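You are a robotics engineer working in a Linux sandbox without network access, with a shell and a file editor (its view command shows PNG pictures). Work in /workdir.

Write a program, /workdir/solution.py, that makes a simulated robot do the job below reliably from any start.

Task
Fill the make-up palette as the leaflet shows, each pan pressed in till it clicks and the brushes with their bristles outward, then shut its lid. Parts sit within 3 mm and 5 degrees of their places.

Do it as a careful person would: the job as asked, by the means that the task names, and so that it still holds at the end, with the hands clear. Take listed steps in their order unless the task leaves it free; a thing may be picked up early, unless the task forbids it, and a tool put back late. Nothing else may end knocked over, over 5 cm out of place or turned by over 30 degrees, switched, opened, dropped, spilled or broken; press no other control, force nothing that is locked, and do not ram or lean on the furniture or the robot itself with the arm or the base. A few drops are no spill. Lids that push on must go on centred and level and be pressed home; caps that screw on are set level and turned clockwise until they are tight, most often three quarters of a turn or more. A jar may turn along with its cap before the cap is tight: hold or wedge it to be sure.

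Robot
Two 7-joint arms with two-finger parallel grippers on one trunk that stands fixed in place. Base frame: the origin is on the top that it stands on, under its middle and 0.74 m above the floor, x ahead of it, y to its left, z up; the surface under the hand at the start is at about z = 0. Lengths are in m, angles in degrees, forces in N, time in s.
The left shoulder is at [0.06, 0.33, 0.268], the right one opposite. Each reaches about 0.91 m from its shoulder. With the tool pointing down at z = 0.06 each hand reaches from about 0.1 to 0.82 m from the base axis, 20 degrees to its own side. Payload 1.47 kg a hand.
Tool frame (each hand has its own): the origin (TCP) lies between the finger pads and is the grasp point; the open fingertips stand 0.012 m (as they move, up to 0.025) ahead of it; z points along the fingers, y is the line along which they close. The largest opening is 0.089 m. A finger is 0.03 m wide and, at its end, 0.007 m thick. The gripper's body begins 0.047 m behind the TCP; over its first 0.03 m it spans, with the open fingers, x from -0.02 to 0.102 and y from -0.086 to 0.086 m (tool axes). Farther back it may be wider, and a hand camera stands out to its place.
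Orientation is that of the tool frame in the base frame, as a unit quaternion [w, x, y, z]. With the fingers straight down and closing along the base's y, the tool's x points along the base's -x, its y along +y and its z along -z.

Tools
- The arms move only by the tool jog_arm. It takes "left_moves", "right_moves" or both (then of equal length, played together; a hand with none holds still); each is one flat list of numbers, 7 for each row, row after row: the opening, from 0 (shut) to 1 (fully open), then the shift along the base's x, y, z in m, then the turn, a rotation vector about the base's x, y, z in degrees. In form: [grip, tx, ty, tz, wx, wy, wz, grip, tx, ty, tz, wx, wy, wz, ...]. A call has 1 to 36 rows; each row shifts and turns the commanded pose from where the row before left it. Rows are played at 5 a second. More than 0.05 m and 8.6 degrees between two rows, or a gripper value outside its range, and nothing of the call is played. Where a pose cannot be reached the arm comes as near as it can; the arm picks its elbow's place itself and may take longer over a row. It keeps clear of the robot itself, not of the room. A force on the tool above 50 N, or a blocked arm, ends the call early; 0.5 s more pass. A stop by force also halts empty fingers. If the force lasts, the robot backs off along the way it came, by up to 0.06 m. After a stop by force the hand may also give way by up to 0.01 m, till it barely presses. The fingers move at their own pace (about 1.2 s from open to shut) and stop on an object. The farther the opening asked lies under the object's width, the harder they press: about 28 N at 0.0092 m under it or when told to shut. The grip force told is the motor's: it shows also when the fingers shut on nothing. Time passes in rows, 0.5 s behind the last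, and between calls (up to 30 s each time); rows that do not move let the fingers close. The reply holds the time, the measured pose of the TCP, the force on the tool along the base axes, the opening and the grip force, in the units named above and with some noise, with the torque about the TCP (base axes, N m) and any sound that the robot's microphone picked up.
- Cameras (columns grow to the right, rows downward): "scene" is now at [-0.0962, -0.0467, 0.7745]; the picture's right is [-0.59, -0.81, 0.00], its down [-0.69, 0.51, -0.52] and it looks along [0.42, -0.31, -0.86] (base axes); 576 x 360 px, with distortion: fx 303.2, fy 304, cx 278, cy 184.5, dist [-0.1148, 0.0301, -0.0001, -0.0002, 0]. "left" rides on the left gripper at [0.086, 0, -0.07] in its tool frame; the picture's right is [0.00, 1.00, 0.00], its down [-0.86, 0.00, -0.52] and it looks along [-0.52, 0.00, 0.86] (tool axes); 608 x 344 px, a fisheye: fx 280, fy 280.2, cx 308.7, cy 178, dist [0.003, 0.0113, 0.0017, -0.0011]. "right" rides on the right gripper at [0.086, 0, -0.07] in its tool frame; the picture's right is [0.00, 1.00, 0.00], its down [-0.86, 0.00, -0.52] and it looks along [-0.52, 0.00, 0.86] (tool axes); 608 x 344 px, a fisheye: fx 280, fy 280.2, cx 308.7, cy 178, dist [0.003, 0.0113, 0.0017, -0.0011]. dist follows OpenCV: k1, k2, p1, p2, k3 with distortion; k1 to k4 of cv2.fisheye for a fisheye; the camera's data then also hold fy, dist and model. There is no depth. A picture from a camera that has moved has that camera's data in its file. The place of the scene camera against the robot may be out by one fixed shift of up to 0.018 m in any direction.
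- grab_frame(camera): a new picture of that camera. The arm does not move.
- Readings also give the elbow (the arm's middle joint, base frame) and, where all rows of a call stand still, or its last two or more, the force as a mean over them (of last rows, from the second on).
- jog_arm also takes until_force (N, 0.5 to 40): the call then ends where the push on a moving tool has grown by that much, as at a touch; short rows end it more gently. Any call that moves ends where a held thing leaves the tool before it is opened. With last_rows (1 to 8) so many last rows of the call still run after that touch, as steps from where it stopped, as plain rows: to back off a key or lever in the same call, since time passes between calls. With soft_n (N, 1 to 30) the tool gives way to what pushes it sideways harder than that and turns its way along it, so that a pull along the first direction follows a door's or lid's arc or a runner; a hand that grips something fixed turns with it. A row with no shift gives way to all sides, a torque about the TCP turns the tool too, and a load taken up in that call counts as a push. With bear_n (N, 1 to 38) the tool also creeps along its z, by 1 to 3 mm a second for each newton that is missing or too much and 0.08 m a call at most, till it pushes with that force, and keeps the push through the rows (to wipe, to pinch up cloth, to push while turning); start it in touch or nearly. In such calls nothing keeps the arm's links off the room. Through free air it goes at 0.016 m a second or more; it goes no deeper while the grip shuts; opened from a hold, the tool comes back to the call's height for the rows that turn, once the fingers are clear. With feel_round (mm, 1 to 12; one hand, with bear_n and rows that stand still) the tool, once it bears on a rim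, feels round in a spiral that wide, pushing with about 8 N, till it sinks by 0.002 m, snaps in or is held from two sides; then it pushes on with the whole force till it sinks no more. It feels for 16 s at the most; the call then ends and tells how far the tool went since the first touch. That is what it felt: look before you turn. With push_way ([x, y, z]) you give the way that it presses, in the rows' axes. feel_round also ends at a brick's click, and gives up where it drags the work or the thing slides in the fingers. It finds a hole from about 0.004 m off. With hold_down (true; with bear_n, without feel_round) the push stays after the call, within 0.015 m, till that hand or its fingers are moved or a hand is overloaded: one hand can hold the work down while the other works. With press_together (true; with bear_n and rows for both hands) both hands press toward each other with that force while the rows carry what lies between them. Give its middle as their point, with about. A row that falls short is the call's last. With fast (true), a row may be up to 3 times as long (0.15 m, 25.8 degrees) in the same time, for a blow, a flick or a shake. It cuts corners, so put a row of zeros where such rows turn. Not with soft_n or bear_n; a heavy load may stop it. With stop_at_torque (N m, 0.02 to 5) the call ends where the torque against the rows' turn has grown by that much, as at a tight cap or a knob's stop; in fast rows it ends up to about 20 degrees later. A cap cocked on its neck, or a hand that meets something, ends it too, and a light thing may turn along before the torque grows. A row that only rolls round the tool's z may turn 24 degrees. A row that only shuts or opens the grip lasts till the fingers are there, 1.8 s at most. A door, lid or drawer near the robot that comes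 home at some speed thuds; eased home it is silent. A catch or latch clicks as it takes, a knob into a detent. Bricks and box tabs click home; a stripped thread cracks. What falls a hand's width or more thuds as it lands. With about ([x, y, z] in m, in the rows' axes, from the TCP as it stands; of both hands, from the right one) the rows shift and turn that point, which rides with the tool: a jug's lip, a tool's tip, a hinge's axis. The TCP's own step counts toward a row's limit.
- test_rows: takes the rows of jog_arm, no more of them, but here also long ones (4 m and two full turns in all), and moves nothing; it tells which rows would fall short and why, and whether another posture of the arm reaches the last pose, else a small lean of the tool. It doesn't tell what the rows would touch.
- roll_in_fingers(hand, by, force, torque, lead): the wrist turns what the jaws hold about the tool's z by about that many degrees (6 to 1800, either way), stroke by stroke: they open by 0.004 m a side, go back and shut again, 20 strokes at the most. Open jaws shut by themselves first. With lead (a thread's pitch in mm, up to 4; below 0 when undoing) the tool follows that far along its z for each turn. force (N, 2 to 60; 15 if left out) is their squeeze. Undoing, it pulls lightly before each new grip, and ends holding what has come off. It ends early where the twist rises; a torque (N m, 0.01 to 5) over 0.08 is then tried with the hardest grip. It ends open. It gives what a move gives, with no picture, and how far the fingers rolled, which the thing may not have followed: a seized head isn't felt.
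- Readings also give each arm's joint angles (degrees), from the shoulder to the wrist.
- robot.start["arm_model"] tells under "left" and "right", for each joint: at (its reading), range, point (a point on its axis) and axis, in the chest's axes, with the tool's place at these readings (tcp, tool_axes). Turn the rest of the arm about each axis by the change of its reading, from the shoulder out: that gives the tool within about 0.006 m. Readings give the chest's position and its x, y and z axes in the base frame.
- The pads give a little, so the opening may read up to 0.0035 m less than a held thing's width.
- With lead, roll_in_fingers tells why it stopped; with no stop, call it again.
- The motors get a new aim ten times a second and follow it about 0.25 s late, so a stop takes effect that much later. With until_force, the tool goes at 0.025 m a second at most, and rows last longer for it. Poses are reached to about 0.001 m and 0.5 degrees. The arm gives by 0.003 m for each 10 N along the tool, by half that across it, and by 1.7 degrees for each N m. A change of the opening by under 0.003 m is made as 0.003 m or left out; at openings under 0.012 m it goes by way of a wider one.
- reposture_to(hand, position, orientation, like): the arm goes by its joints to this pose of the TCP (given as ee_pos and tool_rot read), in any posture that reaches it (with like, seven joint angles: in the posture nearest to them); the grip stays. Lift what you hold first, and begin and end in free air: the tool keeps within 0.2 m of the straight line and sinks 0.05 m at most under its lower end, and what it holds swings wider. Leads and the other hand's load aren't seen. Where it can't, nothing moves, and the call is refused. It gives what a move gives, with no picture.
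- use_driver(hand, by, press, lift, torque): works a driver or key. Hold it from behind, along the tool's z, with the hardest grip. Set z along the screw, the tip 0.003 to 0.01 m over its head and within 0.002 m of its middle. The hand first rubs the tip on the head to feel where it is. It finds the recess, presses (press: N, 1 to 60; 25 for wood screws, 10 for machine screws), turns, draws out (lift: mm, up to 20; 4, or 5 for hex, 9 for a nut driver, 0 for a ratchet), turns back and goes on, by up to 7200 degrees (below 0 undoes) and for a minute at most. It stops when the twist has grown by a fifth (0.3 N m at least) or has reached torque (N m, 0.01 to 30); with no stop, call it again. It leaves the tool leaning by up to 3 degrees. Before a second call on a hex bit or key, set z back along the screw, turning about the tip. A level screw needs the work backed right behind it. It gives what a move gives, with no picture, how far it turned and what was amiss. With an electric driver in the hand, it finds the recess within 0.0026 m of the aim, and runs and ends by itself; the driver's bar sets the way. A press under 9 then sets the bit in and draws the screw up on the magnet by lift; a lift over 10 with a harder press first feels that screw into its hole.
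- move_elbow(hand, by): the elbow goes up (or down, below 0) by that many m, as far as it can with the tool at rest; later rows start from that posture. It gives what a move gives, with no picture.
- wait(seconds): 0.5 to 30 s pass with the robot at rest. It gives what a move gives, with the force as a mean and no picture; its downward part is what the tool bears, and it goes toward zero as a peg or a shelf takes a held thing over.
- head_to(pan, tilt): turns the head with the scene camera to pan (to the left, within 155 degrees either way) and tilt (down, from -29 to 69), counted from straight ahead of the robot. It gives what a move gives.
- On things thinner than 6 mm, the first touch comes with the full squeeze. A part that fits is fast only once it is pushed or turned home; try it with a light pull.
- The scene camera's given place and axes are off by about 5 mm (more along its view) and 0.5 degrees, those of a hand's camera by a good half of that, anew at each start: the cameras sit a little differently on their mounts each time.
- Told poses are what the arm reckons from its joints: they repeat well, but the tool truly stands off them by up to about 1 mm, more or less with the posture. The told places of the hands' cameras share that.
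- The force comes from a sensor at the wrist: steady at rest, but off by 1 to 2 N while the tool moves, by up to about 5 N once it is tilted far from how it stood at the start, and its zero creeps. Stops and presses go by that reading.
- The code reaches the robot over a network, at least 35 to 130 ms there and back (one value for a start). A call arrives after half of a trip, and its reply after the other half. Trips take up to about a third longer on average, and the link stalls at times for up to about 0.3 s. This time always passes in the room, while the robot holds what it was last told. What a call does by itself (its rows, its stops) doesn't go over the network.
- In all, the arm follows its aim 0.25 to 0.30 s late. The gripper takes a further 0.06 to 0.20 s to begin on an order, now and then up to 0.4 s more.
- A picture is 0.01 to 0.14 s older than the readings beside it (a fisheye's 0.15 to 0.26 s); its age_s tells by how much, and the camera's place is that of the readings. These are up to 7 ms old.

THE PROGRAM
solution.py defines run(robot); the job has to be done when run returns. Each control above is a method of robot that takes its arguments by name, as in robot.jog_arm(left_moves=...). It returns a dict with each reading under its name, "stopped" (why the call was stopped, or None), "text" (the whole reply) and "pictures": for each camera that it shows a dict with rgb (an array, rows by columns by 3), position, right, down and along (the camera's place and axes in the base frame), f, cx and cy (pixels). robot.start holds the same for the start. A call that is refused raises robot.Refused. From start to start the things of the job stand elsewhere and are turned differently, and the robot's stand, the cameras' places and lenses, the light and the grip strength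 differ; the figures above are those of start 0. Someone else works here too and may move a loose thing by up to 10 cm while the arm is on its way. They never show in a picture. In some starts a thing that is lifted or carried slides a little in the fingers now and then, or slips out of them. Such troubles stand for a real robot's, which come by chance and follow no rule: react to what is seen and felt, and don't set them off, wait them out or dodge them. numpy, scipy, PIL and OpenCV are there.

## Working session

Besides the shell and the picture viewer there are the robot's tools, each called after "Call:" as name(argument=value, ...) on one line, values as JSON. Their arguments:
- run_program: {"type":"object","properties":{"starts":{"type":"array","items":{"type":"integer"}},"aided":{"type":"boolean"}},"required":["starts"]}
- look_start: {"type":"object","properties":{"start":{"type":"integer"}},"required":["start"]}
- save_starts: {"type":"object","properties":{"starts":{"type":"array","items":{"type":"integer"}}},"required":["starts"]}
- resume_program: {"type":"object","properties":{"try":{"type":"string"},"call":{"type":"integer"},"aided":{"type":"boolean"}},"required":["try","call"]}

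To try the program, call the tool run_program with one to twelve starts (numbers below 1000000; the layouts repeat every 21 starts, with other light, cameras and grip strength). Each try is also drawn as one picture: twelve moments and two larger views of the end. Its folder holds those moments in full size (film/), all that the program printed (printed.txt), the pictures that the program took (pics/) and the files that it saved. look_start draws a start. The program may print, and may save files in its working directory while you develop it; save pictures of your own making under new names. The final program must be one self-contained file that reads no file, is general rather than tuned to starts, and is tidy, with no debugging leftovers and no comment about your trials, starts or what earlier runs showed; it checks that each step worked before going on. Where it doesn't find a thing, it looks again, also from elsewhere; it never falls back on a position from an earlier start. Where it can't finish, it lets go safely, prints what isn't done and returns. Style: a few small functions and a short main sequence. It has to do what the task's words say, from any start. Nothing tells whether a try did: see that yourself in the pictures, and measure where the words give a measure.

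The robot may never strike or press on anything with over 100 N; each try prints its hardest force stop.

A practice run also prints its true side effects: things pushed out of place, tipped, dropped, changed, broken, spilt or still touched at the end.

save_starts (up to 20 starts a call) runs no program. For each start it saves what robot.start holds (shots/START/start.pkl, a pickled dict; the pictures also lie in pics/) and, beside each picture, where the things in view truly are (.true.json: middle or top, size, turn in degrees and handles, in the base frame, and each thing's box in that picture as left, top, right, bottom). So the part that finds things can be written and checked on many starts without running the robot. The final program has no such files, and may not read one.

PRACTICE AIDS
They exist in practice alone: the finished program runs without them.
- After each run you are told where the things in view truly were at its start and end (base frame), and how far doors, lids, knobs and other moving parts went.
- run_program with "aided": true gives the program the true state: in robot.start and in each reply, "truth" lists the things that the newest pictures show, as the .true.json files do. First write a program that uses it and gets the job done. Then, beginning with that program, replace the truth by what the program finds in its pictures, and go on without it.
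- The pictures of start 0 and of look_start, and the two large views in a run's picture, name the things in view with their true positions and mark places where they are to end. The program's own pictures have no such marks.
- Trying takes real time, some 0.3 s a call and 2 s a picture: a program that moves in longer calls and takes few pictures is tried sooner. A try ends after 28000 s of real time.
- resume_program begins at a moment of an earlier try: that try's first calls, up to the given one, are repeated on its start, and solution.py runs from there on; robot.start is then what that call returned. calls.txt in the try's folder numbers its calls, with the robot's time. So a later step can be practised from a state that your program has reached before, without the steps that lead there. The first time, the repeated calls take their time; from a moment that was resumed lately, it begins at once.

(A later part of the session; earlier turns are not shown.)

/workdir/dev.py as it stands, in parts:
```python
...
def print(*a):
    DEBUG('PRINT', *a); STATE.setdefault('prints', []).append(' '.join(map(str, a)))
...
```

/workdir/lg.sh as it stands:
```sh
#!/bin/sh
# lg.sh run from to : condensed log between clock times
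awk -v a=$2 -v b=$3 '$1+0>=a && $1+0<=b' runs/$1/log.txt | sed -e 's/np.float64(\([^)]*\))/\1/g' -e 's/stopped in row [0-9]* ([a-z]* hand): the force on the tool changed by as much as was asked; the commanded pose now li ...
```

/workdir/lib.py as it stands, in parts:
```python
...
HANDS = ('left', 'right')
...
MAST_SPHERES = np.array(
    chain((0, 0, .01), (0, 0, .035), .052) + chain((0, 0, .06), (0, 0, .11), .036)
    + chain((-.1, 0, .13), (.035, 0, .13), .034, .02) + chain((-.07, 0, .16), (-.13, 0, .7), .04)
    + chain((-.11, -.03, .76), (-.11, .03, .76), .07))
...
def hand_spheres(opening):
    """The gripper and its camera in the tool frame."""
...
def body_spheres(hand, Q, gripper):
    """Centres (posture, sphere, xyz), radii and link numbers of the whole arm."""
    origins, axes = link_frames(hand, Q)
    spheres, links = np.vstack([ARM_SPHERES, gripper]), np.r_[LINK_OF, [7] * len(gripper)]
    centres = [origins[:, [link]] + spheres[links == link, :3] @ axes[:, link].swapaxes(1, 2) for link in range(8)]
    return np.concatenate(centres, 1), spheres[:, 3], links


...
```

Call:
run_program(starts=[0,4,5,6,16,17], aided=true)

```text
start 0: the program ran to its end; ended at 522 s after 475 calls; force stops 0; side effects: none; picture: runs/025_start0/film.png
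truly, at the start (base frame, m): make-up palette middle [0.279, -0.269, 0.007], turned -84.0 degrees; pink eye brush middle [0.391, -0.011, 0.005], turned -121.0 degrees; white eye brush middle [0.328, -0.606, 0.005], turned 36.0 degrees; champagne eye shadow pan middle [0.342, -0.495, 0.006], turned 13.0 degrees; gilt eye shadow pan middle [0.041, -0.136, 0.006], turned -178.0 degrees; copper eye shadow pan middle [0.161, -0.374, 0.006], turned -166.0 degrees; cocoa eye shadow pan middle [0.168, 0.064, 0.006], turned 139.0 degrees; plum eye shadow pan middle [0.283, 0.048, 0.006], turned 149.0 degrees; frost eye shadow pan middle [0.05, -0.451, 0.006], turned -108.0 degrees; slate eye shadow pan middle [0.389, -0.102, 0.006], turned 6.0 degrees; moss eye shadow pan middle [0.41, -0.532, 0.006], turned -177.0 degrees; lagoon eye shadow pan middle [0.22, -0.524, 0.006], turned 28.0 degrees; navy eye shadow pan middle [0.11, -0.191, 0.006], turned 138.0 degrees; petal blush pan middle [0.141, -0.597, 0.006], turned -133.0 degrees; poppy blush pan middle [0.144, -0.003, 0.006], turned -153.0 degrees; header card middle [0.401, 0.175, 0.104], turned -90.0 degrees
truly, at the end (base frame, m): make-up palette middle [0.279, -0.269, 0.007], turned -84.0 degrees; pink eye brush middle [0.391, -0.011, 0.005], turned -121.0 degrees; white eye brush middle [0.328, -0.606, 0.005], turned 36.0 degrees; champagne eye shadow pan middle [0.342, -0.495, 0.006], turned 13.0 degrees; gilt eye shadow pan middle [0.041, -0.136, 0.006], turned -178.0 degrees; copper eye shadow pan middle [0.161, -0.374, 0.006], turned -166.0 degrees; cocoa eye shadow pan middle [0.168, 0.064, 0.006], turned 139.0 degrees; plum eye shadow pan middle [0.283, 0.048, 0.006], turned 149.0 degrees; frost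 eye shadow pan middle [0.05, -0.451, 0.006], turned -108.0 degrees; slate eye shadow pan middle [0.389, -0.102, 0.006], turned 6.0 degrees; moss eye shadow pan middle [0.41, -0.532, 0.006], turned -177.0 degrees; lagoon eye shadow pan middle [0.22, -0.524, 0.006], turned 28.0 degrees; navy eye shadow pan middle [0.11, -0.191, 0.006], turned 138.0 degrees; petal blush pan middle [0.141, -0.597, 0.006], turned -133.0 degrees; poppy blush pan middle [0.144, -0.003, 0.006], turned -153.0 degrees; make-up palette lid middle [0.408, -0.256, 0.052], turned to 140.0 degrees (shut 0.0, open 140.0)
truly, parts that move: make-up palette lid turns from 0 (shut) to 140 (open) degrees: 140 at the start, 140 to 140 on the way, 140 at the end
left none 19
0 mishaps; the left arm found no way
real 653 clock 522.1 pics 20

start 4: the program ran to its end; ended at 315 s after 156 calls; force stops 0; side effects: palette brush white is still touched; picture: runs/025_start4/film.png
truly, at the start (base frame, m): make-up palette middle [0.26, -0.377, 0.007], turned -85.0 degrees; pink eye brush middle [0.424, -0.273, 0.005], turned -109.0 degrees; white eye brush middle [0.437, -0.588, 0.005], turned 53.0 degrees; champagne eye shadow pan middle [0.129, -0.604, 0.006], turned 16.0 degrees; gilt eye shadow pan middle [0.218, -0.067, 0.006], turned 85.0 degrees; copper eye shadow pan middle [0.27, -0.571, 0.006], turned 175.0 degrees; cocoa eye shadow pan middle [0.155, -0.078, 0.006], turned -91.0 degrees; plum eye shadow pan middle [-0.011, -0.228, 0.006], turned 47.0 degrees; frost eye shadow pan middle [0.238, -0.64, 0.006], turned 121.0 degrees; slate eye shadow pan middle [0.314, -0.122, 0.006], turned -59.0 degrees; moss eye shadow pan middle [0.142, -0.455, 0.006], turned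 -179.0 degrees; lagoon eye shadow pan middle [0.498, -0.668, 0.006], turned -148.0 degrees; navy eye shadow pan middle [0.201, -0.135, 0.006], turned 30.0 degrees; petal blush pan middle [0.425, -0.432, 0.006], turned 112.0 degrees; poppy blush pan middle [0.053, -0.088, 0.006], turned -79.0 degrees; header card middle [0.401, 0.075, 0.104], turned -90.0 degrees
truly, at the end (base frame, m): make-up palette middle [0.26, -0.377, 0.007], turned -85.0 degrees; pink eye brush middle [0.424, -0.273, 0.005], turned -109.0 degrees; white eye brush middle [0.158, 0.045, 0.144], turned 56.0 degrees; champagne eye shadow pan middle [0.129, -0.604, 0.006], turned 16.0 degrees; gilt eye shadow pan middle [0.218, -0.067, 0.006], turned 85.0 degrees; copper eye shadow pan middle [0.27, -0.571, 0.006], turned 175.0 degrees; cocoa eye shadow pan middle [0.155, -0.078, 0.006], turned -91.0 degrees; plum eye shadow pan middle [-0.011, -0.228, 0.006], turned 47.0 degrees; frost eye shadow pan middle [0.238, -0.64, 0.006], turned 121.0 degrees; slate eye shadow pan middle [0.314, -0.122, 0.006], turned -59.0 degrees; lagoon eye shadow pan middle [0.498, -0.668, 0.006], turned -148.0 degrees; navy eye shadow pan middle [0.201, -0.135, 0.006], turned 30.0 degrees; petal blush pan middle [0.425, -0.432, 0.006], turned 112.0 degrees; poppy blush pan middle [0.053, -0.088, 0.006], turned -79.0 degrees; stepped side panel middle [0.294, 0.035, 0.058], turned -90.0 degrees; applicator pot middle [0.189, 0.165, 0.027], turned -90.0 degrees
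truly, parts that move: make-up palette lid turns from 0 (shut) to 140 (open) degrees: 140 at the start, 140 to 140 on the way, 140 at the end
right brush 4
13 mishaps; the right arm found no way
real 668 clock 314.5 pics 17

start 5: the program ran to its end; ended at 248 s after 171 calls; force stops 0; side effects: none; picture: runs/025_start5/film.png
truly, at the start (base frame, m): make-up palette middle [0.265, -0.439, 0.007], turned -105.0 degrees; pink eye brush middle [0.315, -0.081, 0.005], turned 24.0 degrees; white eye brush middle [0.086, -0.561, 0.005], turned -87.0 degrees; champagne eye shadow pan middle [0.259, -0.749, 0.006], turned -128.0 degrees; gilt eye shadow pan middle [0.298, -0.269, 0.006], turned 109.0 degrees; copper eye shadow pan middle [0.024, -0.633, 0.006], turned -53.0 degrees; cocoa eye shadow pan middle [0.483, -0.11, 0.006], turned -156.0 degrees; plum eye shadow pan middle [0.146, -0.26, 0.006], turned 85.0 degrees; frost eye shadow pan middle [0.398, -0.654, 0.006], turned 170.0 degrees; slate eye shadow pan middle [0.207, -0.212, 0.006], turned -158.0 degrees; moss eye shadow pan middle [-0.005, -0.515, 0.006], turned -12.0 degrees; lagoon eye shadow pan middle [0.34, -0.62, 0.006], turned -109.0 degrees; navy eye shadow pan middle [0.111, -0.078, 0.006], turned 89.0 degrees; petal blush pan middle [0.095, -0.687, 0.006], turned 109.0 degrees; poppy blush pan middle [0.327, -0.182, 0.006], turned 110.0 degrees; header card middle [0.401, 0.075, 0.104], turned -90.0 degrees
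truly, at the end (base frame, m): make-up palette middle [0.265, -0.439, 0.007], turned -105.0 degrees; white eye brush middle [0.086, -0.561, 0.005], turned -87.0 degrees; champagne eye shadow pan middle [0.259, -0.749, 0.006], turned -128.0 degrees; gilt eye shadow pan middle [0.298, -0.269, 0.006], turned 109.0 degrees; copper eye shadow pan middle [0.024, -0.633, 0.006], turned -53.0 degrees; plum eye shadow pan middle [0.146, -0.26, 0.006], turned 85.0 degrees; frost eye shadow pan middle [0.398, -0.654, 0.006], turned 170.0 degrees; slate eye shadow pan middle [0.207, -0.212, 0.006], turned -158.0 degrees; moss eye shadow pan middle [-0.005, -0.515, 0.006], turned -12.0 degrees; lagoon eye shadow pan middle [0.34, -0.62, 0.006], turned -109.0 degrees; navy eye shadow pan middle [0.111, -0.078, 0.006], turned 89.0 degrees; petal blush pan middle [0.095, -0.687, 0.006], turned 109.0 degrees; poppy blush pan middle [0.327, -0.182, 0.006], turned 110.0 degrees; stepped side panel middle [0.294, 0.035, 0.058], turned -90.0 degrees; applicator pot middle [0.189, 0.165, 0.027], turned -90.0 degrees; panel rack middle [0.324, 0.075, 0.014], turned -90.0 degrees
truly, parts that move: make-up palette lid turns from 0 (shut) to 140 (open) degrees: 140 at the start, 140 to 140 on the way, 140 at the end
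left none 6
13 mishaps; the left arm found no way
real 656 clock 248.4 pics 13

start 6: the program ran to its end; ended at 351 s after 295 calls; force stops 0; side effects: none; picture: runs/025_start6/film.png
truly, at the start (base frame, m): make-up palette middle [0.282, -0.297, 0.007], turned -92.0 degrees; pink eye brush middle [0.173, -0.017, 0.005], turned 162.0 degrees; white eye brush middle [0.398, -0.385, 0.005], turned -114.0 degrees; champagne eye shadow pan middle [0.418, -0.57, 0.006], turned 25.0 degrees; gilt eye shadow pan middle [0.358, -0.134, 0.006], turned -135.0 degrees; copper eye shadow pan middle [0.406, -0.48, 0.006], turned 50.0 degrees; cocoa eye shadow pan middle [0.16, -0.123, 0.006], turned -126.0 degrees; plum eye shadow pan middle [0.117, -0.191, 0.006], turned -47.0 degrees; frost eye shadow pan middle [0.21, -0.524, 0.006], turned 70.0 degrees; slate eye shadow pan middle [0.312, 0.003, 0.006], turned 12.0 degrees; moss eye shadow pan middle [0.123, -0.46, 0.006], turned -22.0 degrees; lagoon eye shadow pan middle [0.216, -0.606, 0.006], turned -126.0 degrees; navy eye shadow pan middle [0.411, -0.004, 0.006], turned 128.0 degrees; petal blush pan middle [0.049, -0.484, 0.006], turned -132.0 degrees; poppy blush pan middle [0.329, -0.058, 0.006], turned 109.0 degrees; header card middle [0.401, 0.175, 0.104], turned -90.0 degrees
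truly, at the end (base frame, m): make-up palette middle [0.282, -0.297, 0.007], turned -92.0 degrees; pink eye brush middle [0.123, 0.028, 0.005], turned 110.0 degrees; white eye brush middle [0.398, -0.385, 0.005], turned -114.0 degrees; champagne eye shadow pan middle [0.418, -0.57, 0.006], turned 25.0 degrees; gilt eye shadow pan middle [0.358, -0.134, 0.006], turned -135.0 degrees; copper eye shadow pan middle [0.406, -0.48, 0.006], turned 50.0 degrees; cocoa eye shadow pan middle [0.16, -0.123, 0.006], turned -126.0 degrees; plum eye shadow pan middle [0.117, -0.191, 0.006], turned -47.0 degrees; frost eye shadow pan middle [0.21, -0.524, 0.006], turned 70.0 degrees; slate eye shadow pan middle [0.312, 0.003, 0.006], turned 12.0 degrees; moss eye shadow pan middle [0.123, -0.46, 0.006], turned -22.0 degrees; lagoon eye shadow pan middle [0.216, -0.606, 0.006], turned -126.0 degrees; navy eye shadow pan middle [0.411, -0.004, 0.006], turned 128.0 degrees; petal blush pan middle [0.049, -0.484, 0.006], turned -132.0 degrees; poppy blush pan middle [0.329, -0.058, 0.006], turned 109.0 degrees; violet tester lipstick middle [0.221, 0.656, 0.043], turned -90.0 degrees
truly, parts that move: make-up palette lid turns from 0 (shut) to 140 (open) degrees: 140 at the start, 140 to 140 on the way, 140 at the end
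right brush 10
12 mishaps; the right arm found no way
real 667 clock 351.4 pics 17

start 16: the program ran to its end; ended at 218 s after 149 calls; force stops 0; side effects: palette brush pink is still touched; picture: runs/025_start16/film.png
truly, at the start (base frame, m): make-up palette middle [0.282, -0.341, 0.007], turned 160.0 degrees; pink eye brush middle [0.496, -0.15, 0.005], turned -70.0 degrees; white eye brush middle [0.265, -0.698, 0.005], turned -20.0 degrees; champagne eye shadow pan middle [0.242, -0.593, 0.006], turned 70.0 degrees; gilt eye shadow pan middle [0.23, -0.099, 0.006], turned 139.0 degrees; copper eye shadow pan middle [0.102, -0.663, 0.006], turned -141.0 degrees; cocoa eye shadow pan middle [0.297, -0.064, 0.006], turned -139.0 degrees; plum eye shadow pan middle [0.325, -0.159, 0.006], turned 127.0 degrees; frost eye shadow pan middle [0.349, -0.691, 0.006], turned -117.0 degrees; slate eye shadow pan middle [0.198, -0.183, 0.006], turned -111.0 degrees; moss eye shadow pan middle [0.237, -0.499, 0.006], turned -74.0 degrees; lagoon eye shadow pan middle [0.413, -0.56, 0.006], turned -100.0 degrees; navy eye shadow pan middle [-0.002, -0.231, 0.006], turned 123.0 degrees; petal blush pan middle [0.318, -0.571, 0.006], turned -32.0 degrees; poppy blush pan middle [0.12, 0.006, 0.006], turned -112.0 degrees; header card middle [0.401, 0.075, 0.104], turned -90.0 degrees
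truly, at the end (base frame, m): make-up palette middle [0.282, -0.341, 0.007], turned 160.0 degrees; pink eye brush middle [0.064, -0.124, 0.078], turned -153.0 degrees; white eye brush middle [0.265, -0.698, 0.005], turned -20.0 degrees; champagne eye shadow pan middle [0.242, -0.593, 0.006], turned 70.0 degrees; gilt eye shadow pan middle [0.23, -0.099, 0.006], turned 139.0 degrees; cocoa eye shadow pan middle [0.297, -0.064, 0.006], turned -139.0 degrees; plum eye shadow pan middle [0.325, -0.159, 0.006], turned 127.0 degrees; frost eye shadow pan middle [0.349, -0.691, 0.006], turned -117.0 degrees; slate eye shadow pan middle [0.198, -0.183, 0.006], turned -111.0 degrees; moss eye shadow pan middle [0.237, -0.499, 0.006], turned -74.0 degrees; lagoon eye shadow pan middle [0.413, -0.56, 0.006], turned -100.0 degrees; navy eye shadow pan middle [-0.002, -0.231, 0.006], turned 123.0 degrees; petal blush pan middle [0.318, -0.571, 0.006], turned -32.0 degrees; poppy blush pan middle [0.12, 0.006, 0.006], turned -112.0 degrees; panel rack middle [0.324, 0.075, 0.014], turned -90.0 degrees; make-up palette lid middle [0.237, -0.463, 0.052], turned to 140.0 degrees (shut 0.0, open 140.0)
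truly, parts that move: make-up palette lid turns from 0 (shut) to 140 (open) degrees: 140 at the start, 140 to 140 on the way, 140 at the end
left brush 4
12 mishaps; the left arm found no way
real 648 clock 217.7 pics 17

start 17: the program ran to its end; ended at 106 s after 48 calls; force stops 0; side effects: palette gilt is still touched; picture: runs/025_start17/film.png
truly, at the start (base frame, m): make-up palette middle [0.221, -0.395, 0.007], turned -92.0 degrees; pink eye brush middle [0.314, -0.092, 0.005], turned 73.0 degrees; white eye brush middle [0.226, -0.613, 0.005], turned -39.0 degrees; champagne eye shadow pan middle [0.046, -0.517, 0.006], turned -46.0 degrees; gilt eye shadow pan middle [0.212, -0.104, 0.006], turned -6.0 degrees; copper eye shadow pan middle [0.329, -0.655, 0.006], turned -62.0 degrees; cocoa eye shadow pan middle [0.302, -0.217, 0.006], turned -71.0 degrees; plum eye shadow pan middle [0.383, -0.258, 0.006], turned -90.0 degrees; frost eye shadow pan middle [0.358, -0.505, 0.006], turned 4.0 degrees; slate eye shadow pan middle [0.405, -0.12, 0.006], turned -15.0 degrees; moss eye shadow pan middle [0.113, -0.664, 0.006], turned -15.0 degrees; lagoon eye shadow pan middle [0.194, -0.695, 0.006], turned 107.0 degrees; navy eye shadow pan middle [0.408, -0.186, 0.006], turned 79.0 degrees; petal blush pan middle [0.402, -0.652, 0.006], turned 174.0 degrees; poppy blush pan middle [0.133, -0.192, 0.006], turned 165.0 degrees; header card middle [0.401, 0.075, 0.104], turned -90.0 degrees
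truly, at the end (base frame, m): make-up palette middle [0.221, -0.395, 0.007], turned -92.0 degrees; pink eye brush middle [0.314, -0.092, 0.005], turned 73.0 degrees; champagne eye shadow pan middle [0.046, -0.517, 0.006], turned -46.0 degrees; gilt eye shadow pan middle [0.212, -0.104, 0.079], turned -6.0 degrees; copper eye shadow pan middle [0.329, -0.655, 0.006], turned -62.0 degrees; cocoa eye shadow pan middle [0.302, -0.217, 0.006], turned -71.0 degrees; plum eye shadow pan middle [0.383, -0.258, 0.006], turned -90.0 degrees; frost eye shadow pan middle [0.358, -0.505, 0.006], turned 4.0 degrees; slate eye shadow pan middle [0.405, -0.12, 0.006], turned -15.0 degrees; navy eye shadow pan middle [0.408, -0.186, 0.006], turned 79.0 degrees; petal blush pan middle [0.402, -0.652, 0.006], turned 174.0 degrees; poppy blush pan middle [0.133, -0.192, 0.006], turned 165.0 degrees; stepped side panel middle [0.294, 0.035, 0.058], turned -90.0 degrees; panel rack middle [0.324, 0.075, 0.014], turned -90.0 degrees; stepped side panel middle [0.294, 0.115, 0.058], turned -90.0 degrees; header card middle [0.401, 0.075, 0.104], turned -90.0 degrees
truly, parts that move: make-up palette lid turns from 0 (shut) to 140 (open) degrees: 140 at the start, 140 to 140 on the way, 140 at the end
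left square 0
30 mishaps; the left arm found no way
real 649 clock 106.5 pics 14
```

```bash
cd /workdir; cat t20.py; for s in 0 4 5 6 16 17; do echo == $s; grep -c "hop" runs/025_start$s/log.txt; grep -E "REFUSED|PRINT" runs/025_start$s/log.txt | cut -c1-220 | sed 's/^ *[0-9.]* //' | sort | uniq -c | sort -rn | head -5; done
```

```text
import pickle,re,collections,glob
from lib import *
P=[p for f in sorted(glob.glob('runs/02[1-9]_start*/probes.pkl')) for p in pickle.load(open(f,'rb'))]
S=[]  # (hand, q, other q, width, label, why)
for hand,post,width,poses,text in P:
    track=follow(hand,post[hand][None],poses)[:,0]
    m=re.search(r'fall short: row ([\d, ]+) \(row (\d+): ([^;]*); short by ([\d.]+) m and ([\d.]+)',text)
    first=int(m[2])-1 if m else 36
    other=post[HANDS[hand=='left']]
    for k in range(first): S.append((hand,track[k],other,width,0,''))
    if m and 'meet' in m[3] and first>0: S.append((hand,track[first],other,width,1,m[3][-9:],float(m[4]),np.linalg.norm(poses[first][0]-poses[first-1][0]),track[first-1]))
pickle.dump(S,open('probe_samples.pkl','wb'))
def pairs(hand,q,other,width):
    c,r,l=body_spheres(hand,q[None],hand_spheres(width)); c=c[0]
    oc,orad,ol=body_spheres(HANDS[hand=='left'],other[None],hand_spheres(.089)); oc=oc[0]
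    out={}
    D=cdist(c,c)-r[:,None]-r[None]
    for a in range(8):
        for b in range(a+3,8):
            d=D[l==a][:,l==b]; i,j=np.unravel_index(d.argmin(),d.shape); out['own',a,b]=(d.min(),c[l==b][j],j)
    D=cdist(oc,c)-orad[:,None]-r[None]
    for a in range(8):
        for b in range(2,8):
            d=D[ol==a][:,l==b]; i,j=np.unravel_index(d.argmin(),d.shape); out['oth',a,b]=(d.min(),c[l==b][j],j)
    D=cdist(MAST_SPHERES[:,:3],c)-MAST_SPHERES[:,3:]-r[None]
    for b in range(2,8):
        d=D[:,l==b]; i,j=np.unravel_index(d.argmin(),d.shape); out['mast',0,b]=(d.min(),c[l==b][j],j)
    return out
if __name__=='__main__':
    B=collections.defaultdict(list); F=collections.defaultdict(list)
    for s in S:
        o=pairs(*s[:4])
        if s[4]:
            k=min(o,key=lambda k:o[k][0]); o0=pairs(s[0],s[8],s[2],s[3])
            B[k].append((round(o[k][0]*1e3),round(o0[k][0]*1e3),s[5],round(o[k][1][2],2),o[k][2]))
        else:
            for k,v in o.items():
                if v[0]<.05: F[k].append(round(v[0]*1e3))
    for k in sorted(set(B)|set(F)):
        b=np.array([x[0] for x in B[k]]); f=np.array(F[k])
        print(k,'blocked',len(b),np.percentile(b,[0,10,50,90,100]).round() if len(b) else '',collections.Counter(x[2] for x in B[k]).most_common(2),'free',len(f),np.percentile(f,[0,1,5]).round() if len(f) else '')
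== 0
430
      4 REFUSED reposture_to it found no way there; nothing moved
      1 PRINT the left arm found no way
== 4
126
     10 PRINT the right arm found no way
      8 REFUSED reposture_to it found no way there; nothing moved
      4 PRINT the left arm found no way
== 5
146
     14 PRINT the left arm found no way
      2 REFUSED reposture_to it found no way there; nothing moved
== 6
259
     10 REFUSED reposture_to it found no way there; nothing moved
      9 PRINT the left arm found no way
      3 PRINT the right arm found no way
      1 PRINT stopped (right hand): the held thing left the tool; the commanded pose is now the measured one
== 16
119
     13 PRINT the left arm found no way
      4 REFUSED reposture_to it found no way there; nothing moved
== 17
25
     31 PRINT the left arm found no way
```

```bash
cd /workdir; cat > t24.py <<'E'
import pickle,glob,collections,sys
from lib import *
def pairs(hand,q,other,width,load):
    g=np.vstack([hand_spheres(width),*load]); c,r,l=body_spheres(hand,q[None],g); c=c[0]; l=l.copy()
    if len(load): l[-len(load):]=8
    oc,orad,ol=body_spheres(HANDS[hand=='left'],other[None],hand_spheres(.089)); oc=oc[0]
    out={}
    D=cdist(c,c)-r[:,None]-r[None]
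    for a in range(8):
        for b in range(a+3,9):
            if not (l==b).any() or (a>=5): continue
            d=D[l==a][:,l==b]; i,j=np.unravel_index(d.argmin(),d.shape); out['own',a,b]=(d.min(),c[l==b][j],j)
    D=cdist(oc,c)-orad[:,None]-r[None]
    for a in range(8):
        for b in range(2,9):
            if not (l==b).any(): continue
            d=D[ol==a][:,l==b]; i,j=np.unravel_index(d.argmin(),d.shape); out['oth',a,b]=(d.min(),c[l==b][j],j)
    D=cdist(MAST_SPHERES[:,:3],c)-MAST_SPHERES[:,3:]-r[None]
    for b in range(2,9):
        if not (l==b).any(): continue
        d=D[:,l==b]; i,j=np.unravel_index(d.argmin(),d.shape); out['mast',0,b]=(d.min(),c[l==b][j],j)
    return out
if __name__=='__main__':
  for f in sorted(glob.glob('runs/025_start*/walks.pkl')):
    for hand,kind,w,load,other,log in pickle.load(open(f,'rb')):
        q,qr,dt,ok=log[-1]; bad=(not ok) or dt>1.6 or abs(q-qr).max()>.12
        o=pairs(hand,q,other,w,load); ks=sorted(o,key=lambda k:o[k][0])[:3]
        print(f[9:16],hand[0],kind,len(log),'BAD' if bad else 'ok ',ok,round(dt,1),round(np.degrees(abs(q-qr).max())),[(k,round(o[k][0]*1e3),int(o[k][2])) for k in ks])
E
python3 t24.py
```

```text
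start0/ l none 16 ok  True 0.8 3 [(('mast', 0, 4), 4, 6), (('oth', 2, 5), 64, 8), (('mast', 0, 3), 68, 5)]
start0/ l none 26 ok  True 0.8 5 [(('own', 2, 7), 1, 1), (('own', 1, 7), 21, 1), (('own', 0, 7), 23, 34)]
start0/ l none 19 ok  True 0.9 5 [(('mast', 0, 4), -8, 6), (('oth', 1, 7), 2, 2), (('oth', 2, 7), 6, 2)]
start0/ l none 19 ok  True 0.9 1 [(('mast', 0, 4), -7, 6), (('oth', 0, 7), 11, 9), (('oth', 2, 5), 20, 8)]
start0/ l none 19 ok  True 0.8 1 [(('mast', 0, 4), -6, 8), (('mast', 0, 5), 7, 0), (('oth', 2, 6), 36, 8)]
start0/ l none 8 BAD False 0.0 1 [(('own', 1, 7), 47, 2), (('mast', 0, 5), 59, 6), (('mast', 0, 7), 77, 8)]
start0/ l none 17 ok  True 0.8 3 [(('mast', 0, 7), -7, 2), (('own', 2, 5), 50, 1), (('own', 1, 5), 67, 6)]
start0/ l none 17 BAD False 0.0 2 [(('oth', 2, 5), -2, 8), (('oth', 1, 6), -1, 8), (('oth', 1, 7), 2, 1)]
start0/ l none 19 ok  True 0.8 2 [(('oth', 2, 5), -9, 8), (('oth', 1, 5), 12, 8), (('oth', 2, 6), 24, 0)]
start0/ l none 18 ok  True 0.8 1 [(('mast', 0, 5), -2, 6), (('mast', 0, 7), 14, 1), (('mast', 0, 6), 40, 0)]
start0/ l none 16 ok  True 0.9 5 [(('mast', 0, 4), 3, 6), (('oth', 2, 7), 60, 7), (('oth', 2, 5), 65, 8)]
start0/ l none 21 ok  True 0.9 1 [(('mast', 0, 4), 1, 7), (('oth', 2, 6), 29, 7), (('mast', 0, 5), 31, 0)]
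start0/ l none 26 ok  True 0.9 3 [(('mast', 0, 4), 1, 7), (('mast', 0, 7), 8, 9), (('mast', 0, 5), 32, 0)]
start0/ l none 20 ok  True 0.9 4 [(('mast', 0, 4), -12, 6), (('oth', 2, 5), 16, 8), (('oth', 2, 7), 18, 0)]
start0/ l none 18 ok  True 0.8 1 [(('oth', 1, 5), 0, 6), (('oth', 2, 5), 0, 6), (('mast', 0, 4), 40, 4)]
start0/ l none 3 BAD True 1.6 2 [(('own', 2, 7), 51, 2), (('own', 2, 5), 75, 0), (('own', 1, 7), 80, 2)]
start0/ l none 20 ok  True 0.9 1 [(('mast', 0, 7), -18, 8), (('mast', 0, 6), 62, 8), (('oth', 2, 5), 118, 8)]
start0/ l none 18 BAD False 0.0 2 [(('mast', 0, 5), 1, 5), (('oth', 2, 7), 8, 32), (('oth', 2, 6), 18, 8)]
start0/ l none 20 BAD False 0.0 1 [(('mast', 0, 4), -2, 7), (('oth', 2, 6), 10, 6), (('mast', 0, 5), 33, 0)]
start16 l brush 20 ok  True 0.8 0 [(('oth', 2, 5), -13, 8), (('oth', 2, 6), 3, 8), (('oth', 1, 6), 6, 8)]
start16 l brush 16 ok  True 0.9 6 [(('mast', 0, 4), 4, 2), (('mast', 0, 3), 20, 5), (('oth', 2, 7), 32, 2)]
start16 l brush 10 BAD False 0.0 1 [(('oth', 0, 7), 19, 34), (('oth', 1, 7), 20, 33), (('oth', 2, 5), 28, 8)]
start16 l brush 26 ok  True 1.1 5 [(('mast', 0, 5), -11, 4), (('mast', 0, 4), 18, 10), (('oth', 2, 6), 20, 8)]
start4/ r brush 24 BAD False 0.0 3 [(('own', 2, 7), 7, 1), (('own', 1, 7), 38, 1), (('own', 2, 6), 50, 8)]
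start4/ r brush 18 ok  True 0.8 1 [(('own', 0, 8), -11, 0), (('own', 1, 8), 7, 0), (('own', 1, 7), 10, 2)]
start4/ r brush 21 BAD False 0.0 1 [(('mast', 0, 7), 1, 1), (('mast', 0, 6), 6, 5), (('own', 2, 5), 65, 1)]
start4/ r brush 21 ok  True 0.9 1 [(('mast', 0, 6), -5, 2), (('mast', 0, 8), -4, 0), (('mast', 0, 7), 25, 47)]
start5/ l none 23 BAD False 0.0 6 [(('oth', 2, 7), -8, 2), (('mast', 0, 5), -3, 6), (('oth', 1, 7), 13, 2)]
start5/ l none 15 BAD False 0.0 1 [(('oth', 2, 6), 10, 7), (('oth', 2, 7), 16, 0), (('oth', 0, 7), 35, 2)]
start5/ l none 16 ok  True 0.8 1 [(('oth', 2, 5), 4, 8), (('oth', 1, 7), 5, 2), (('oth', 0, 7), 7, 2)]
start5/ l none 22 ok  True 0.8 5 [(('mast', 0, 4), -2, 7), (('oth', 2, 7), 29, 7), (('mast', 0, 5), 34, 0)]
start5/ l none 16 ok  True 0.8 2 [(('oth', 2, 5), 3, 8), (('oth', 1, 5), 16, 8), (('mast', 0, 4), 25, 4)]
start5/ l none 17 ok  True 0.9 0 [(('mast', 0, 7), -8, 34), (('mast', 0, 5), 10, 6), (('oth', 2, 6), 54, 5)]
start6/ r brush 17 ok  True 0.8 5 [(('mast', 0, 7), -8, 9), (('mast', 0, 8), 37, 3), (('mast', 0, 6), 82, 8)]
start6/ r brush 20 ok  True 0.8 2 [(('mast', 0, 5), -10, 1), (('mast', 0, 4), -6, 10), (('mast', 0, 7), 40, 30)]
start6/ r brush 22 BAD True 0.8 7 [(('mast', 0, 6), 12, 0), (('mast', 0, 5), 23, 8), (('mast', 0, 7), 39, 1)]
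start6/ r brush 17 ok  True 0.8 1 [(('mast', 0, 7), -5, 28), (('mast', 0, 6), 44, 5), (('own', 2, 5), 93, 0)]
start6/ r brush 16 ok  True 0.8 0 [(('own', 2, 7), -2, 2), (('own', 1, 7), 20, 2), (('own', 2, 5), 77, 0)]
start6/ r brush 23 ok  True 0.9 5 [(('mast', 0, 5), 1, 2), (('mast', 0, 7), 10, 2), (('mast', 0, 6), 21, 2)]
start6/ r brush 18 ok  True 0.8 5 [(('mast', 0, 4), -5, 10), (('mast', 0, 5), -3, 0), (('mast', 0, 7), 87, 9)]
start6/ r brush 14 BAD False 0.0 7 [(('mast', 0, 4), 12, 1), (('mast', 0, 3), 13, 5), (('own', 2, 7), 76, 1)]
start6/ r brush 18 ok  True 0.8 2 [(('mast', 0, 7), 1, 9), (('mast', 0, 6), 6, 2), (('mast', 0, 5), 31, 2)]
start6/ r brush 25 ok  True 0.9 0 [(('mast', 0, 4), 6, 2), (('mast', 0, 3), 30, 5), (('own', 2, 5), 61, 0)]
```

```bash
cd /workdir; ./lg.sh runs/025_start17 80 200 200 | head -30; ./lg.sh runs/025_start5 200 300 200 | tail -30
```

```text
awk: fatal: cannot open file `runs/runs/025_start17/log.txt' for reading: No such file or directory
awk: fatal: cannot open file `runs/runs/025_start5/log.txt' for reading: No such file or directory
```

```bash
cd /workdir; cat lg.sh; ./lg.sh 025_start17 80 200 200 | head -20; ./lg.sh 025_start5 215 300 200 | tail -22; cat t22.py; python3 t22.py | tail -30
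```

```text
#!/bin/sh
# lg.sh run from to : condensed log between clock times
awk -v a=$2 -v b=$3 '$1+0>=a && $1+0<=b' runs/$1/log.txt | sed -e 's/np.float64(\([^)]*\))/\1/g' -e 's/stopped in row [0-9]* ([a-z]* hand): the force on the tool changed by as much as was asked; the commanded pose now lies on the row.s line, as far along as the tool got/FSTOP/' -e "s/'until_force'/uf/" -e 's/  */ /g' | cut -c1-${4:-200}
 97.5 jog left 0 0.038 {} p [0.2395, -0.3573, 0.1499] off F [0.0, -0.8, 0.0] w 0.0384 
 99.7 hop left [-52, 8, -19, 51, 4, 43, 22] [ 0.21 -0.103 0.105] dev 1 T 2.2 True w 0.0384 
 99.7 look 14 sight left
 99.7 sight gilt [ 0.2123 -0.104 -0. ] err [ 0.3 -0. -0. ] 0.5
 103.7 jog left 5 None {uf: 6} p [0.2123, -0.1038, 0.0313] off [0. 0.2 0.8] F [0.0, 0.0, -0.2] w 0.0384 
 105.1 jog left 0 0 {} p [0.2121, -0.1038, 0.0313] off F [-0.1, 0.2, 0.0] w 0.0301 
 106.5 jog left 4 None {} p [0.2121, -0.1038, 0.1046] off [-0.2 0.2 -0.9] F [0.2, -0.1, 0.2] w 0.0301 
 106.5 PRINT the left arm found no way
 106.5 PRINT the left arm found no way
 106.5 PRINT the left arm found no way
 106.5 PRINT the left arm found no way
 106.5 PRINT the left arm found no way
 106.5 PRINT the left arm found no way
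 106.5 PRINT the left arm found no way
 106.5 PRINT the left arm found no way
 106.5 PRINT the left arm found no way
 106.5 PRINT the left arm found no way
 106.5 PRINT the left arm found no way
 106.5 PRINT the left arm found no way
 106.5 PRINT the left arm found no way
 228.4 hop left [-97, 43, 29, 100, -22, 62, -102] [ 0.214 -0.289 0.105] dev 1 T 0.8 True w 0.0384 
 229.3 hop left [-89, 39, 32, 100, -22, 62, -102] [ 0.322 -0.263 0.157] dev 1 T 0.9 True w 0.0384 
 232.7 hop left [-151, 13, 74, 56, 1, 74, 24] [ 0.171 -0.021 0.156] dev 5 T 3.4 True w 0.0384 
 233.5 jog left 0 None {} p [0.1709, -0.0206, 0.1565] off F [0.1, -0.2, 0.3] w 0.0384 
 234.3 hop left [-151, 13, 74, 56, 1, 74, 24] [ 0.166 -0.021 0.155] dev 5 T 0.8 True w 0.0384 
 235.1 hop left [-152, 13, 74, 56, 1, 75, 24] [ 0.162 -0.02 0.153] dev 5 T 0.8 True w 0.0384 
 235.9 hop left [-152, 13, 73, 55, 1, 75, 24] [ 0.158 -0.019 0.152] dev 5 T 0.8 True w 0.0384 
 236.7 hop left [-152, 13, 73, 55, 1, 75, 24] [ 0.155 -0.018 0.15 ] dev 5 T 0.8 True w 0.0384 
 237.5 hop left [-152, 13, 73, 55, 1, 75, 24] [ 0.151 -0.017 0.149] dev 5 T 0.8 True w 0.0384 
 238.3 hop left [-153, 13, 73, 55, 1, 75, 24] [ 0.148 -0.016 0.147] dev 5 T 0.8 True w 0.0384 
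 239.1 hop left [-153, 13, 72, 54, 1, 75, 24] [ 0.144 -0.014 0.145] dev 6 T 0.8 True w 0.0384 
 239.9 hop left [-153, 13, 72, 54, 0, 75, 24] [ 0.141 -0.013 0.144] dev 6 T 0.8 True w 0.0384 
 240.7 hop left [-153, 13, 72, 54, 0, 75, 24] [ 0.137 -0.012 0.142] dev 6 T 0.8 True w 0.0384 
 241.6 hop left [-154, 13, 72, 54, 0, 75, 24] [ 0.133 -0.01 0.141] dev 0 T 0.9 True w 0.0384 
 242.5 hop left [-154, 13, 71, 53, 0, 75, 24] [ 0.13 -0.009 0.139] dev 4 T 0.9 True w 0.0384 
 243.4 hop left [-154, 13, 71, 53, 0, 75, 24] [ 0.126 -0.007 0.137] dev 4 T 0.9 True w 0.0384 
 244.2 hop left [-154, 13, 71, 53, 0, 75, 24] [ 0.123 -0.006 0.136] dev 4 T 0.8 True w 0.0384 
 245.0 hop left [-155, 13, 70, 53, 0, 75, 24] [ 0.119 -0.004 0.134] dev 4 T 0.8 True w 0.0384 
 245.8 hop left [-155, 13, 70, 52, 0, 75, 24] [ 0.116 -0.003 0.132] dev 4 T 0.8 True w 0.0384 
 246.6 hop left [-155, 13, 70, 52, -1, 75, 24] [ 0.112 -0.001 0.131] dev 4 T 0.8 True w 0.0384 
 247.5 hop left [-155, 13, 69, 52, -1, 75, 24] [0.108 0.001 0.129] dev 0 T 0.9 True w 0.0384 
 248.4 hop left [-151, 13, 74, 56, 1, 74, 24] [ 0.171 -0.021 0.156] dev 5 T 0.9 True w 0.0384 
import re,glob,numpy as np,sys
D=[]
for f in sorted(glob.glob(sys.argv[1])):
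    prev=None
    for line in open(f):
        m=re.match(r'\s*([\d.]+)\s+hop (\w+) (\[[^\]]*\]) \[([^\]]*)\] dev (\d+) T ([\d.]+) (\w+)',line)
        if m and m[7]=='True':
            q=np.array(eval(m[3])); p=np.array(m[4].split(),float)
            if prev and prev[0]==m[2]: D.append((abs(q-prev[1]),float(m[6]),np.linalg.norm(p-prev[2]),int(m[5]),f[5:-8],m[1],prev[1],q))
            prev=(m[2],q,p)
        else: prev=None
A=np.array([[d[0].max(),d[2],1] for d in D]); T=np.array([d[1] for d in D])
c=np.linalg.lstsq(A,T,rcond=None)[0]; r=T-A@c; print(len(D),c,r.std())
for i in np.argsort(-r)[:8]: print(round(r[i],1),D[i][1:])
print('largest dev'); 
for d in sorted(D,key=lambda d:-d[3])[:8]: print(d[3:])Traceback (most recent call last):
  File "/workdir/t22.py", line 3, in <module>
    for f in sorted(glob.glob(sys.argv[1])):
                              ~~~~~~~~^^^
IndexError: list index out of range
```

```bash
cd /workdir; ls runs | tail -22; python3 t22.py 'runs/02[0-5]_start*/log.txt' | cut -c1-260; grep -n -B8 -A3 "strayed" runs/020_start*/log.txt | grep -v REFUSED | grep -B6 -A3 -E "stopped|leant" | cut -c1-330 | head -60
```

```text
019_start15
019_start17
019_start18
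019_start19
019_start5
019_start7
020_start0
020_start2
020_start7
021_start0
021_start13
022_start0
022_start13
022_start3
023_start2
024_start0
025_start0
025_start16
025_start17
025_start4
025_start5
025_start6
1154 [0.01914125 0.63089442 0.83099661] 0.19560672585457203
1.1 (4.1, np.float64(0.13174976280813563), 1, '020_start2', '233.9', array([-29,  41, -41,  89,  -2,  83, -42]), array([ -84,   46,   27,  120,    2,  118, -149]))
1.1 (2.7, np.float64(0.05104899607240088), 3, '025_start0', '151.2', array([-151,  -62,   25,   15,   41,   90,   22]), array([-121,  -32,   41,   28,    3,   89,   50]))
0.9 (4.4, np.float64(0.2702905843717091), 0, '025_start4', '269.3', array([ -23,  -72,  -77,   32,  -39,  101, -126]), array([ 13, -47, -19,  24, -25,  81,   3]))
0.9 (2.9, np.float64(0.3141814762203526), 0, '025_start0', '454.8', array([  6, -65,  69,  32,  56,  99, 160]), array([ -9, -33,  18,  52,  21, 115, 160]))
0.9 (2.7, np.float64(0.3449913042382373), 3, '025_start16', '9.5', array([ 20,  -3, -10,  90,   3,  93, 139]), array([ 60, -20,   0,  75,   0,  95, 139]))
0.8 (2.0, np.float64(0.06000833275471), 5, '020_start0', '268.2', array([ -64,   76,  -78,  157,   59,   96, -102]), array([ -54,   79,  -79,  140,   60,   87, -107]))
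0.8 (3.1, np.float64(0.12728707711311468), 4, '025_start0', '422.6', array([-103,   31,   54,   82,  -46,   87,  -24]), array([-88,  68,  59, 140, -30, 106,  51]))
0.7 (1.6, np.float64(0.006164414002968982), 1, '025_start0', '497.9', array([-157,   26,   77,   54,  -20,   40,  -45]), array([-158,   26,   77,   54,  -20,   40,  -45]))
largest dev
(17, '020_start2', '126.1', array([ 73,   0, -30,  62,  12,  72,  25]), array([ 59,   0,  -2,  42,   0,  42, -35]))
(16, '020_start0', '464.5', array([  25,   14,    9,   61,   40,   74, -135]), array([ -48,   -3,   16,   31,   38,   70, -152]))
(11, '020_start0', '266.2', array([ -23,   44,  -52,  130,   39,   95, -104]), array([ -64,   76,  -78,  157,   59,   96, -102]))
(10, '020_start7', '107.5', array([-16, -10,   3,  63,   1,  74,  39]), array([-86,  -1,   2,  51,   0,  52, -64]))
(8, '020_start0', '552.9', array([-33, -12,  54,  66, 107,   9, -74]), array([-45,   0,  78,  53,  53,  31, -14]))
(8, '022_start0', '24.2', array([ 75,  -4, -67,  87,   7,  92, 116]), array([ 152,   12, -134,   32,   13,   93,   92]))
(8, '024_start0', '25.6', array([ 75,  -4, -67,  86,   7,  92, 116]), array([ 152,   12, -134,   32,   13,   93,   92]))
(8, '025_start6', '6.8', array([-16,  22, -24, 116,   9,  95, 140]), array([ 22,   1, -12,  95,   4,  95, 140]))
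```

```bash
cd /workdir; grep -n -E "PRINT stopped|PRINT.*force|leant" runs/020_start*/log.txt | cut -c1-260 | head -20; cat x_hop.py x_res.py | head -70
```

```text
runs/020_start2/log.txt:636: 784.0   hop right [67, -8, -26, 23, 20, 70, 22] [ 0.13  -0.157  0.082] dev 73 T 2.4 stopped (right hand): the arm was blocked (forearm on something outside); the commanded pose is now the measured one w 0.0301 {'stopped': 'stopped 
runs/020_start2/log.txt:637: 784.0 PRINT stopped (right hand): the arm was blocked (forearm on something outside); the commanded pose is now the measured one
runs/020_start7/log.txt:252: 312.2   hop right [28, -21, 3, 57, 8, 91, -153] [ 0.31  -0.136  0.31 ] dev 1 T 2.8 True w 0.03 {'the right forearm leant on something, up to 19 N': ''}
runs/020_start7/log.txt:254: 312.2   hop right [46, -24, 5, 55, -8, 89, 138] [ 0.281 -0.11   0.31 ] dev 290 T 0.0 False w 0.03 {'the right forearm leant on something, up to 19 N': ''}
runs/020_start7/log.txt:255: 312.2   hop right [46, -24, 5, 55, -8, 89, 138] [ 0.281 -0.11   0.31 ] dev 290 T 0.0 False w 0.03 {'the right forearm leant on something, up to 19 N': ''}
runs/020_start7/log.txt:256: 312.2   hop right [46, -24, 5, 55, -8, 89, 138] [ 0.281 -0.11   0.31 ] dev 290 T 0.0 False w 0.03 {'the right forearm leant on something, up to 19 N': ''}

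def _run(robot):
    world = World(); arms = Arms(robot, world); clear_the_view(arms)
    T = STATE['all']; world.palette = T['palette']; world.parts = {n: t for n, t in T.items() if n != 'palette'}
    gx, gy = np.moveaxis(grid(GRID_CORNER, GRID_STEP, GRID_SHAPE)[:, :, 0, :2], -1, 0)
    world.set_heights(np.where((gx > .5) | (gy > .05), .27, 0))
    rng = np.random.default_rng(0); h = 'right'
    z, a, b = np.radians([[104, 28, -107, 33, 35, 50, 139], [100, 9, -81, 30, 15, 81, 90], [67, -8, -26, 23, 20, 70, 22]])
    z = a + .25 * (z - a)
    for phase in range(2):
        if phase:
            part = world.parts['slate']; pick(arms, 'slate', grips(world, part, h, 0, QUARTER_TURNS)[0])
        arms.go(h, a, None if phase else .03)
        for k in range(14):
            for q in (z, a, b, a):
                q = q + rng.uniform(-1, 1, 7) * np.radians(.5 + k % 2); t0 = arms.reading['clock']; q0 = world.posture[h]
                ok = arms.hop(h, q, tool_pose(h, q)); dt = arms.reading['clock'] - t0
                DEBUG('RES', phase, _deg(q), _deg(world.posture[h] - q), round(dt, 1), ok)
                if not ok: arms.travel(h, q)

def _run(robot):
    world = World(); arms = Arms(robot, world)
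    builtins.print(_deg(world.posture['right']), _deg(world.posture['left']), robot.start['right_ee_pos'], robot.start['text'][:300])
    arms.look('scene'); arms.look('right'); arms.note(robot.head_to(pan=-70, tilt=45)); arms.look('scene')
```

```bash
cd /workdir; sed -n 618,650p runs/020_start2/log.txt | cut -c1-250; cat runs/023_start2/printed.txt | head; head -30 runs/023_start2/log.txt | cut -c1-250; tail -5 runs/023_start2/calls.txt | cut -c1-400; grep -n "78[0-9]\.\|77[0-9]\." runs/020_start2/calls.txt | cut -c1-420 | head
```

```text
 753.9 touch [-0.9  0.5  4.3] [-0.3, -0.4, -0.5] None stopped in row 9 (right hand): the force on the tool changed by as much as was asked; the commanded pose now lies on the row's line, as far along as the tool got
 756.0   jog right 1 None {'step': 0.002, 'until_force': 22} p [0.2258, -0.0677, 0.0419] off [1.5 1.  9.8] F [-0.8, 0.3, 3.5] w 0.0301 {'stopped': "stopped in row 7 (right hand): the force on the tool changed by as much as was asked; the commanded po
 756.0 press [0.6 1.5 0.1] [-0.8, 0.3, 3.5] None stopped in row 7 (right hand): the force on the tool changed by as much as was asked; the commanded pose now lies on the row's line, as far along as the tool got
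 757.6   jog right 0 0.0381 {} p [0.2257, -0.0677, 0.0419] off  F [-0.2, 0.1, -0.6] w 0.0381 
 759.2   jog right 4 None {} p [0.2236, -0.0541, 0.1138] off [-0.8 -0.8 -0.8] F [-0.3, 0.2, -0.7] w 0.0381 
 759.2 plan lagoon [('right', 270, 0, np.float64(1.8)), ('right', 0, 0, np.float64(0.7))] True
 761.0   hop right [18, -26, 39, 56, 6, 89, -42] [ 0.224 -0.054  0.294] dev 0 T 1.8 True w 0.0381 
 763.0   hop right [49, -5, -16, 48, 15, 80, 17] [ 0.287 -0.112  0.172] dev 3 T 2.0 True w 0.0381 
 765.0   hop right [80, 16, -72, 40, 24, 71, 76] [ 0.323 -0.253  0.068] dev 1 T 2.0 True w 0.0381 
 767.0   hop right [111, 37, -127, 32, 34, 61, 135] [ 0.385 -0.399  0.165] dev 3 T 2.0 True w 0.0381 
 768.0   hop right [107, 29, -117, 27, 36, 48, 136] [ 0.385 -0.399  0.105] dev 3 T 1.0 True w 0.0381 
 768.0 look 97 sight right
 768.0 sight lagoon [ 0.3814 -0.3986 -0.    ] err [-0.6 -0.6 -0. ] 0.2
 772.1   jog right 5 None {'until_force': 6} p [0.3807, -0.3984, 0.0303] off [-0.7  0.2 -0.2] F [-0.8, 0.7, -0.5] w 0.0381 
 773.3   jog right 0 0 {} p [0.3807, -0.3985, 0.0304] off  F [-0.7, 0.6, -0.5] w 0.0301 
 775.6   jog right 4 None {} p [0.3807, -0.3987, 0.1052] off [-0.7 -0.1 -0.3] F [-0.7, 0.2, -0.8] w 0.0301 
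 779.4   hop right [104, 28, -107, 33, 35, 50, 139] [ 0.413 -0.355  0.104] dev 3 T 3.8 True w 0.0301 
 781.6   hop right [100, 9, -81, 30, 15, 81, 90] [ 0.187 -0.252  0.082] dev 2 T 2.2 True w 0.0301 
 784.0   hop right [67, -8, -26, 23, 20, 70, 22] [ 0.13  -0.157  0.082] dev 73 T 2.4 stopped (right hand): the arm was blocked (forearm on something outside); the commanded pose is now the measured one w 0.0301 {'stopped': 'stopped (right hand): the 
 784.0 PRINT stopped (right hand): the arm was blocked (forearm on something outside); the commanded pose is now the measured one
 786.9   hop right [73, 10, -3, 53, 1, 43, 100] [0.22  0.112 0.105] dev 0 T 2.9 True w 0.0301 
 789.1   jog right 4 None {} p [0.2205, 0.1128, 0.047] off [0.5 0.8 1.5] F [-0.7, -0.2, -0.6] w 0.0301 
 791.2   jog right 1 None {'step': 0.003, 'until_force': 4} p [0.2197, 0.1112, 0.0306] off [-0.3 -0.8  3.1] F [-0.3, -0.1, -0.5] w 0.0301 {'stopped': "stopped in row 7 (right hand): the force on the tool changed by as much as was asked; the commanded
 792.8   jog right 0 0.0381 {} p [0.2197, 0.1112, 0.0306] off  F [-0.2, 0.1, -0.4] w 0.0381 
 794.2   jog right 4 None {} p [0.2203, 0.1126, 0.1052] off [ 0.3  0.6 -0.3] F [-0.9, 0.2, -0.9] w 0.0381 
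 794.2 look 98 sight right
 794.2 sight lagoon [ 0.2208  0.1113 -0.    ] err [ 1.8 -0.7 -0. ] 0.4
 794.2 plan lagoon [('right', 270, 0, np.float64(0.1)), ('right', 180, 0, np.float64(1.0))] True
 795.7   hop right [71, 10, -1, 53, 0, 43, 99] [0.221 0.111 0.105] dev 0 T 1.5 True w 0.0381 
 795.7 look 99 sight right
 795.7 sight lagoon [ 0.2205  0.112  -0.    ] err [ 1.5 -0.  -0. ] 0.8
 799.8   jog right 5 None {'until_force': 6} p [0.2201, 0.1123, 0.0314] off [-0.4  0.3  0.9] F [-0.7, 0.4, -0.5] w 0.0381 
 801.0   jog right 0 0 {} p [0.2201, 0.1123, 0.0315] off  F [-0.5, 0.3, -0.3] w 0.0301 
[96, -10, -72, 25, 2, 74, 98] [61, -20, -1, 75, 0, 95, 14] [0.1741, -0.2383, 0.0757] clock: 773.4
left_ee_pos: [0.2408, 0.6415, 0.4211]
left_tool_rot: [0.001, 0.922, 0.388, -0.001]
left_force: [0.0, -0.9, -0.6]
left_moment: [0.14, 0.01, 0.0]
left_width: 0.0381
left_gripper_force: 0.1
left_joint angles: [-60.7, -19.8, 0.6, 104.8, 0.3, 95.1, -14.4]
left_elbow: [0.0361, 0.2859, 0.5619]
0 mishaps; 
 773.4 look 1 _run scene
 773.4 look 2 _run right
 775.5 look 3 _run scene
460 773.4 s reposture_to
461 773.4 s grab_frame
462 773.6 s grab_frame
463 775.5 s head_to
464 775.6 s grab_frame
455:455 772.1 s jog_arm
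456:456 773.3 s jog_arm
457:457 775.6 s jog_arm
458:458 779.4 s reposture_to
459:459 781.6 s reposture_to
460:460 784.0 s reposture_to
461:461 786.9 s reposture_to
462:462 789.1 s jog_arm
```

```bash
cd /workdir; grep -n -B4 -A1 "PRINT.*left the tool" runs/02*_start*/log.txt | sed -e 's/np.float64(\([^)]*\))/\1/g' -e 's/  */ /g' | cut -c6-210; grep -c "slipped" runs/02*_start*/log.txt | grep -v ":0"
```

```text
025_start6/log.txt-77- 128.9 hop right [146, -22, -66, 33, -15, 57, 39] [ 0.093 -0.023 0.106] dev 5 T 0.8 True w 0.01 
025_start6/log.txt-78- 129.8 hop right [141, -21, -69, 37, -17, 56, 39] [ 0.155 -0.002 0.119] dev 3 T 0.9 True w 0.01 
025_start6/log.txt-79- 132.2 strayed to [74, -30, -6, 37, 12, 60, -21] 
025_start6/log.txt-80- 132.2 hop right [61, -31, 3, 39, 22, 64, -39] [0.149 0.013 0.271] dev 17 T 2.4 stopped (right hand): the held thing left the tool; the commanded pose is now the measured one w 0.0 {'
025_start6/log.txt:81: 132.2 PRINT stopped (right hand): the held thing left the tool; the commanded pose is now the measured one
025_start6/log.txt-82- 134.2 hop right [75, -28, -6, 68, 10, 88, -16] [0.151 0.011 0.435] dev 1 T 2.0 True w 0.0 
runs/020_start7/log.txt:1
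```

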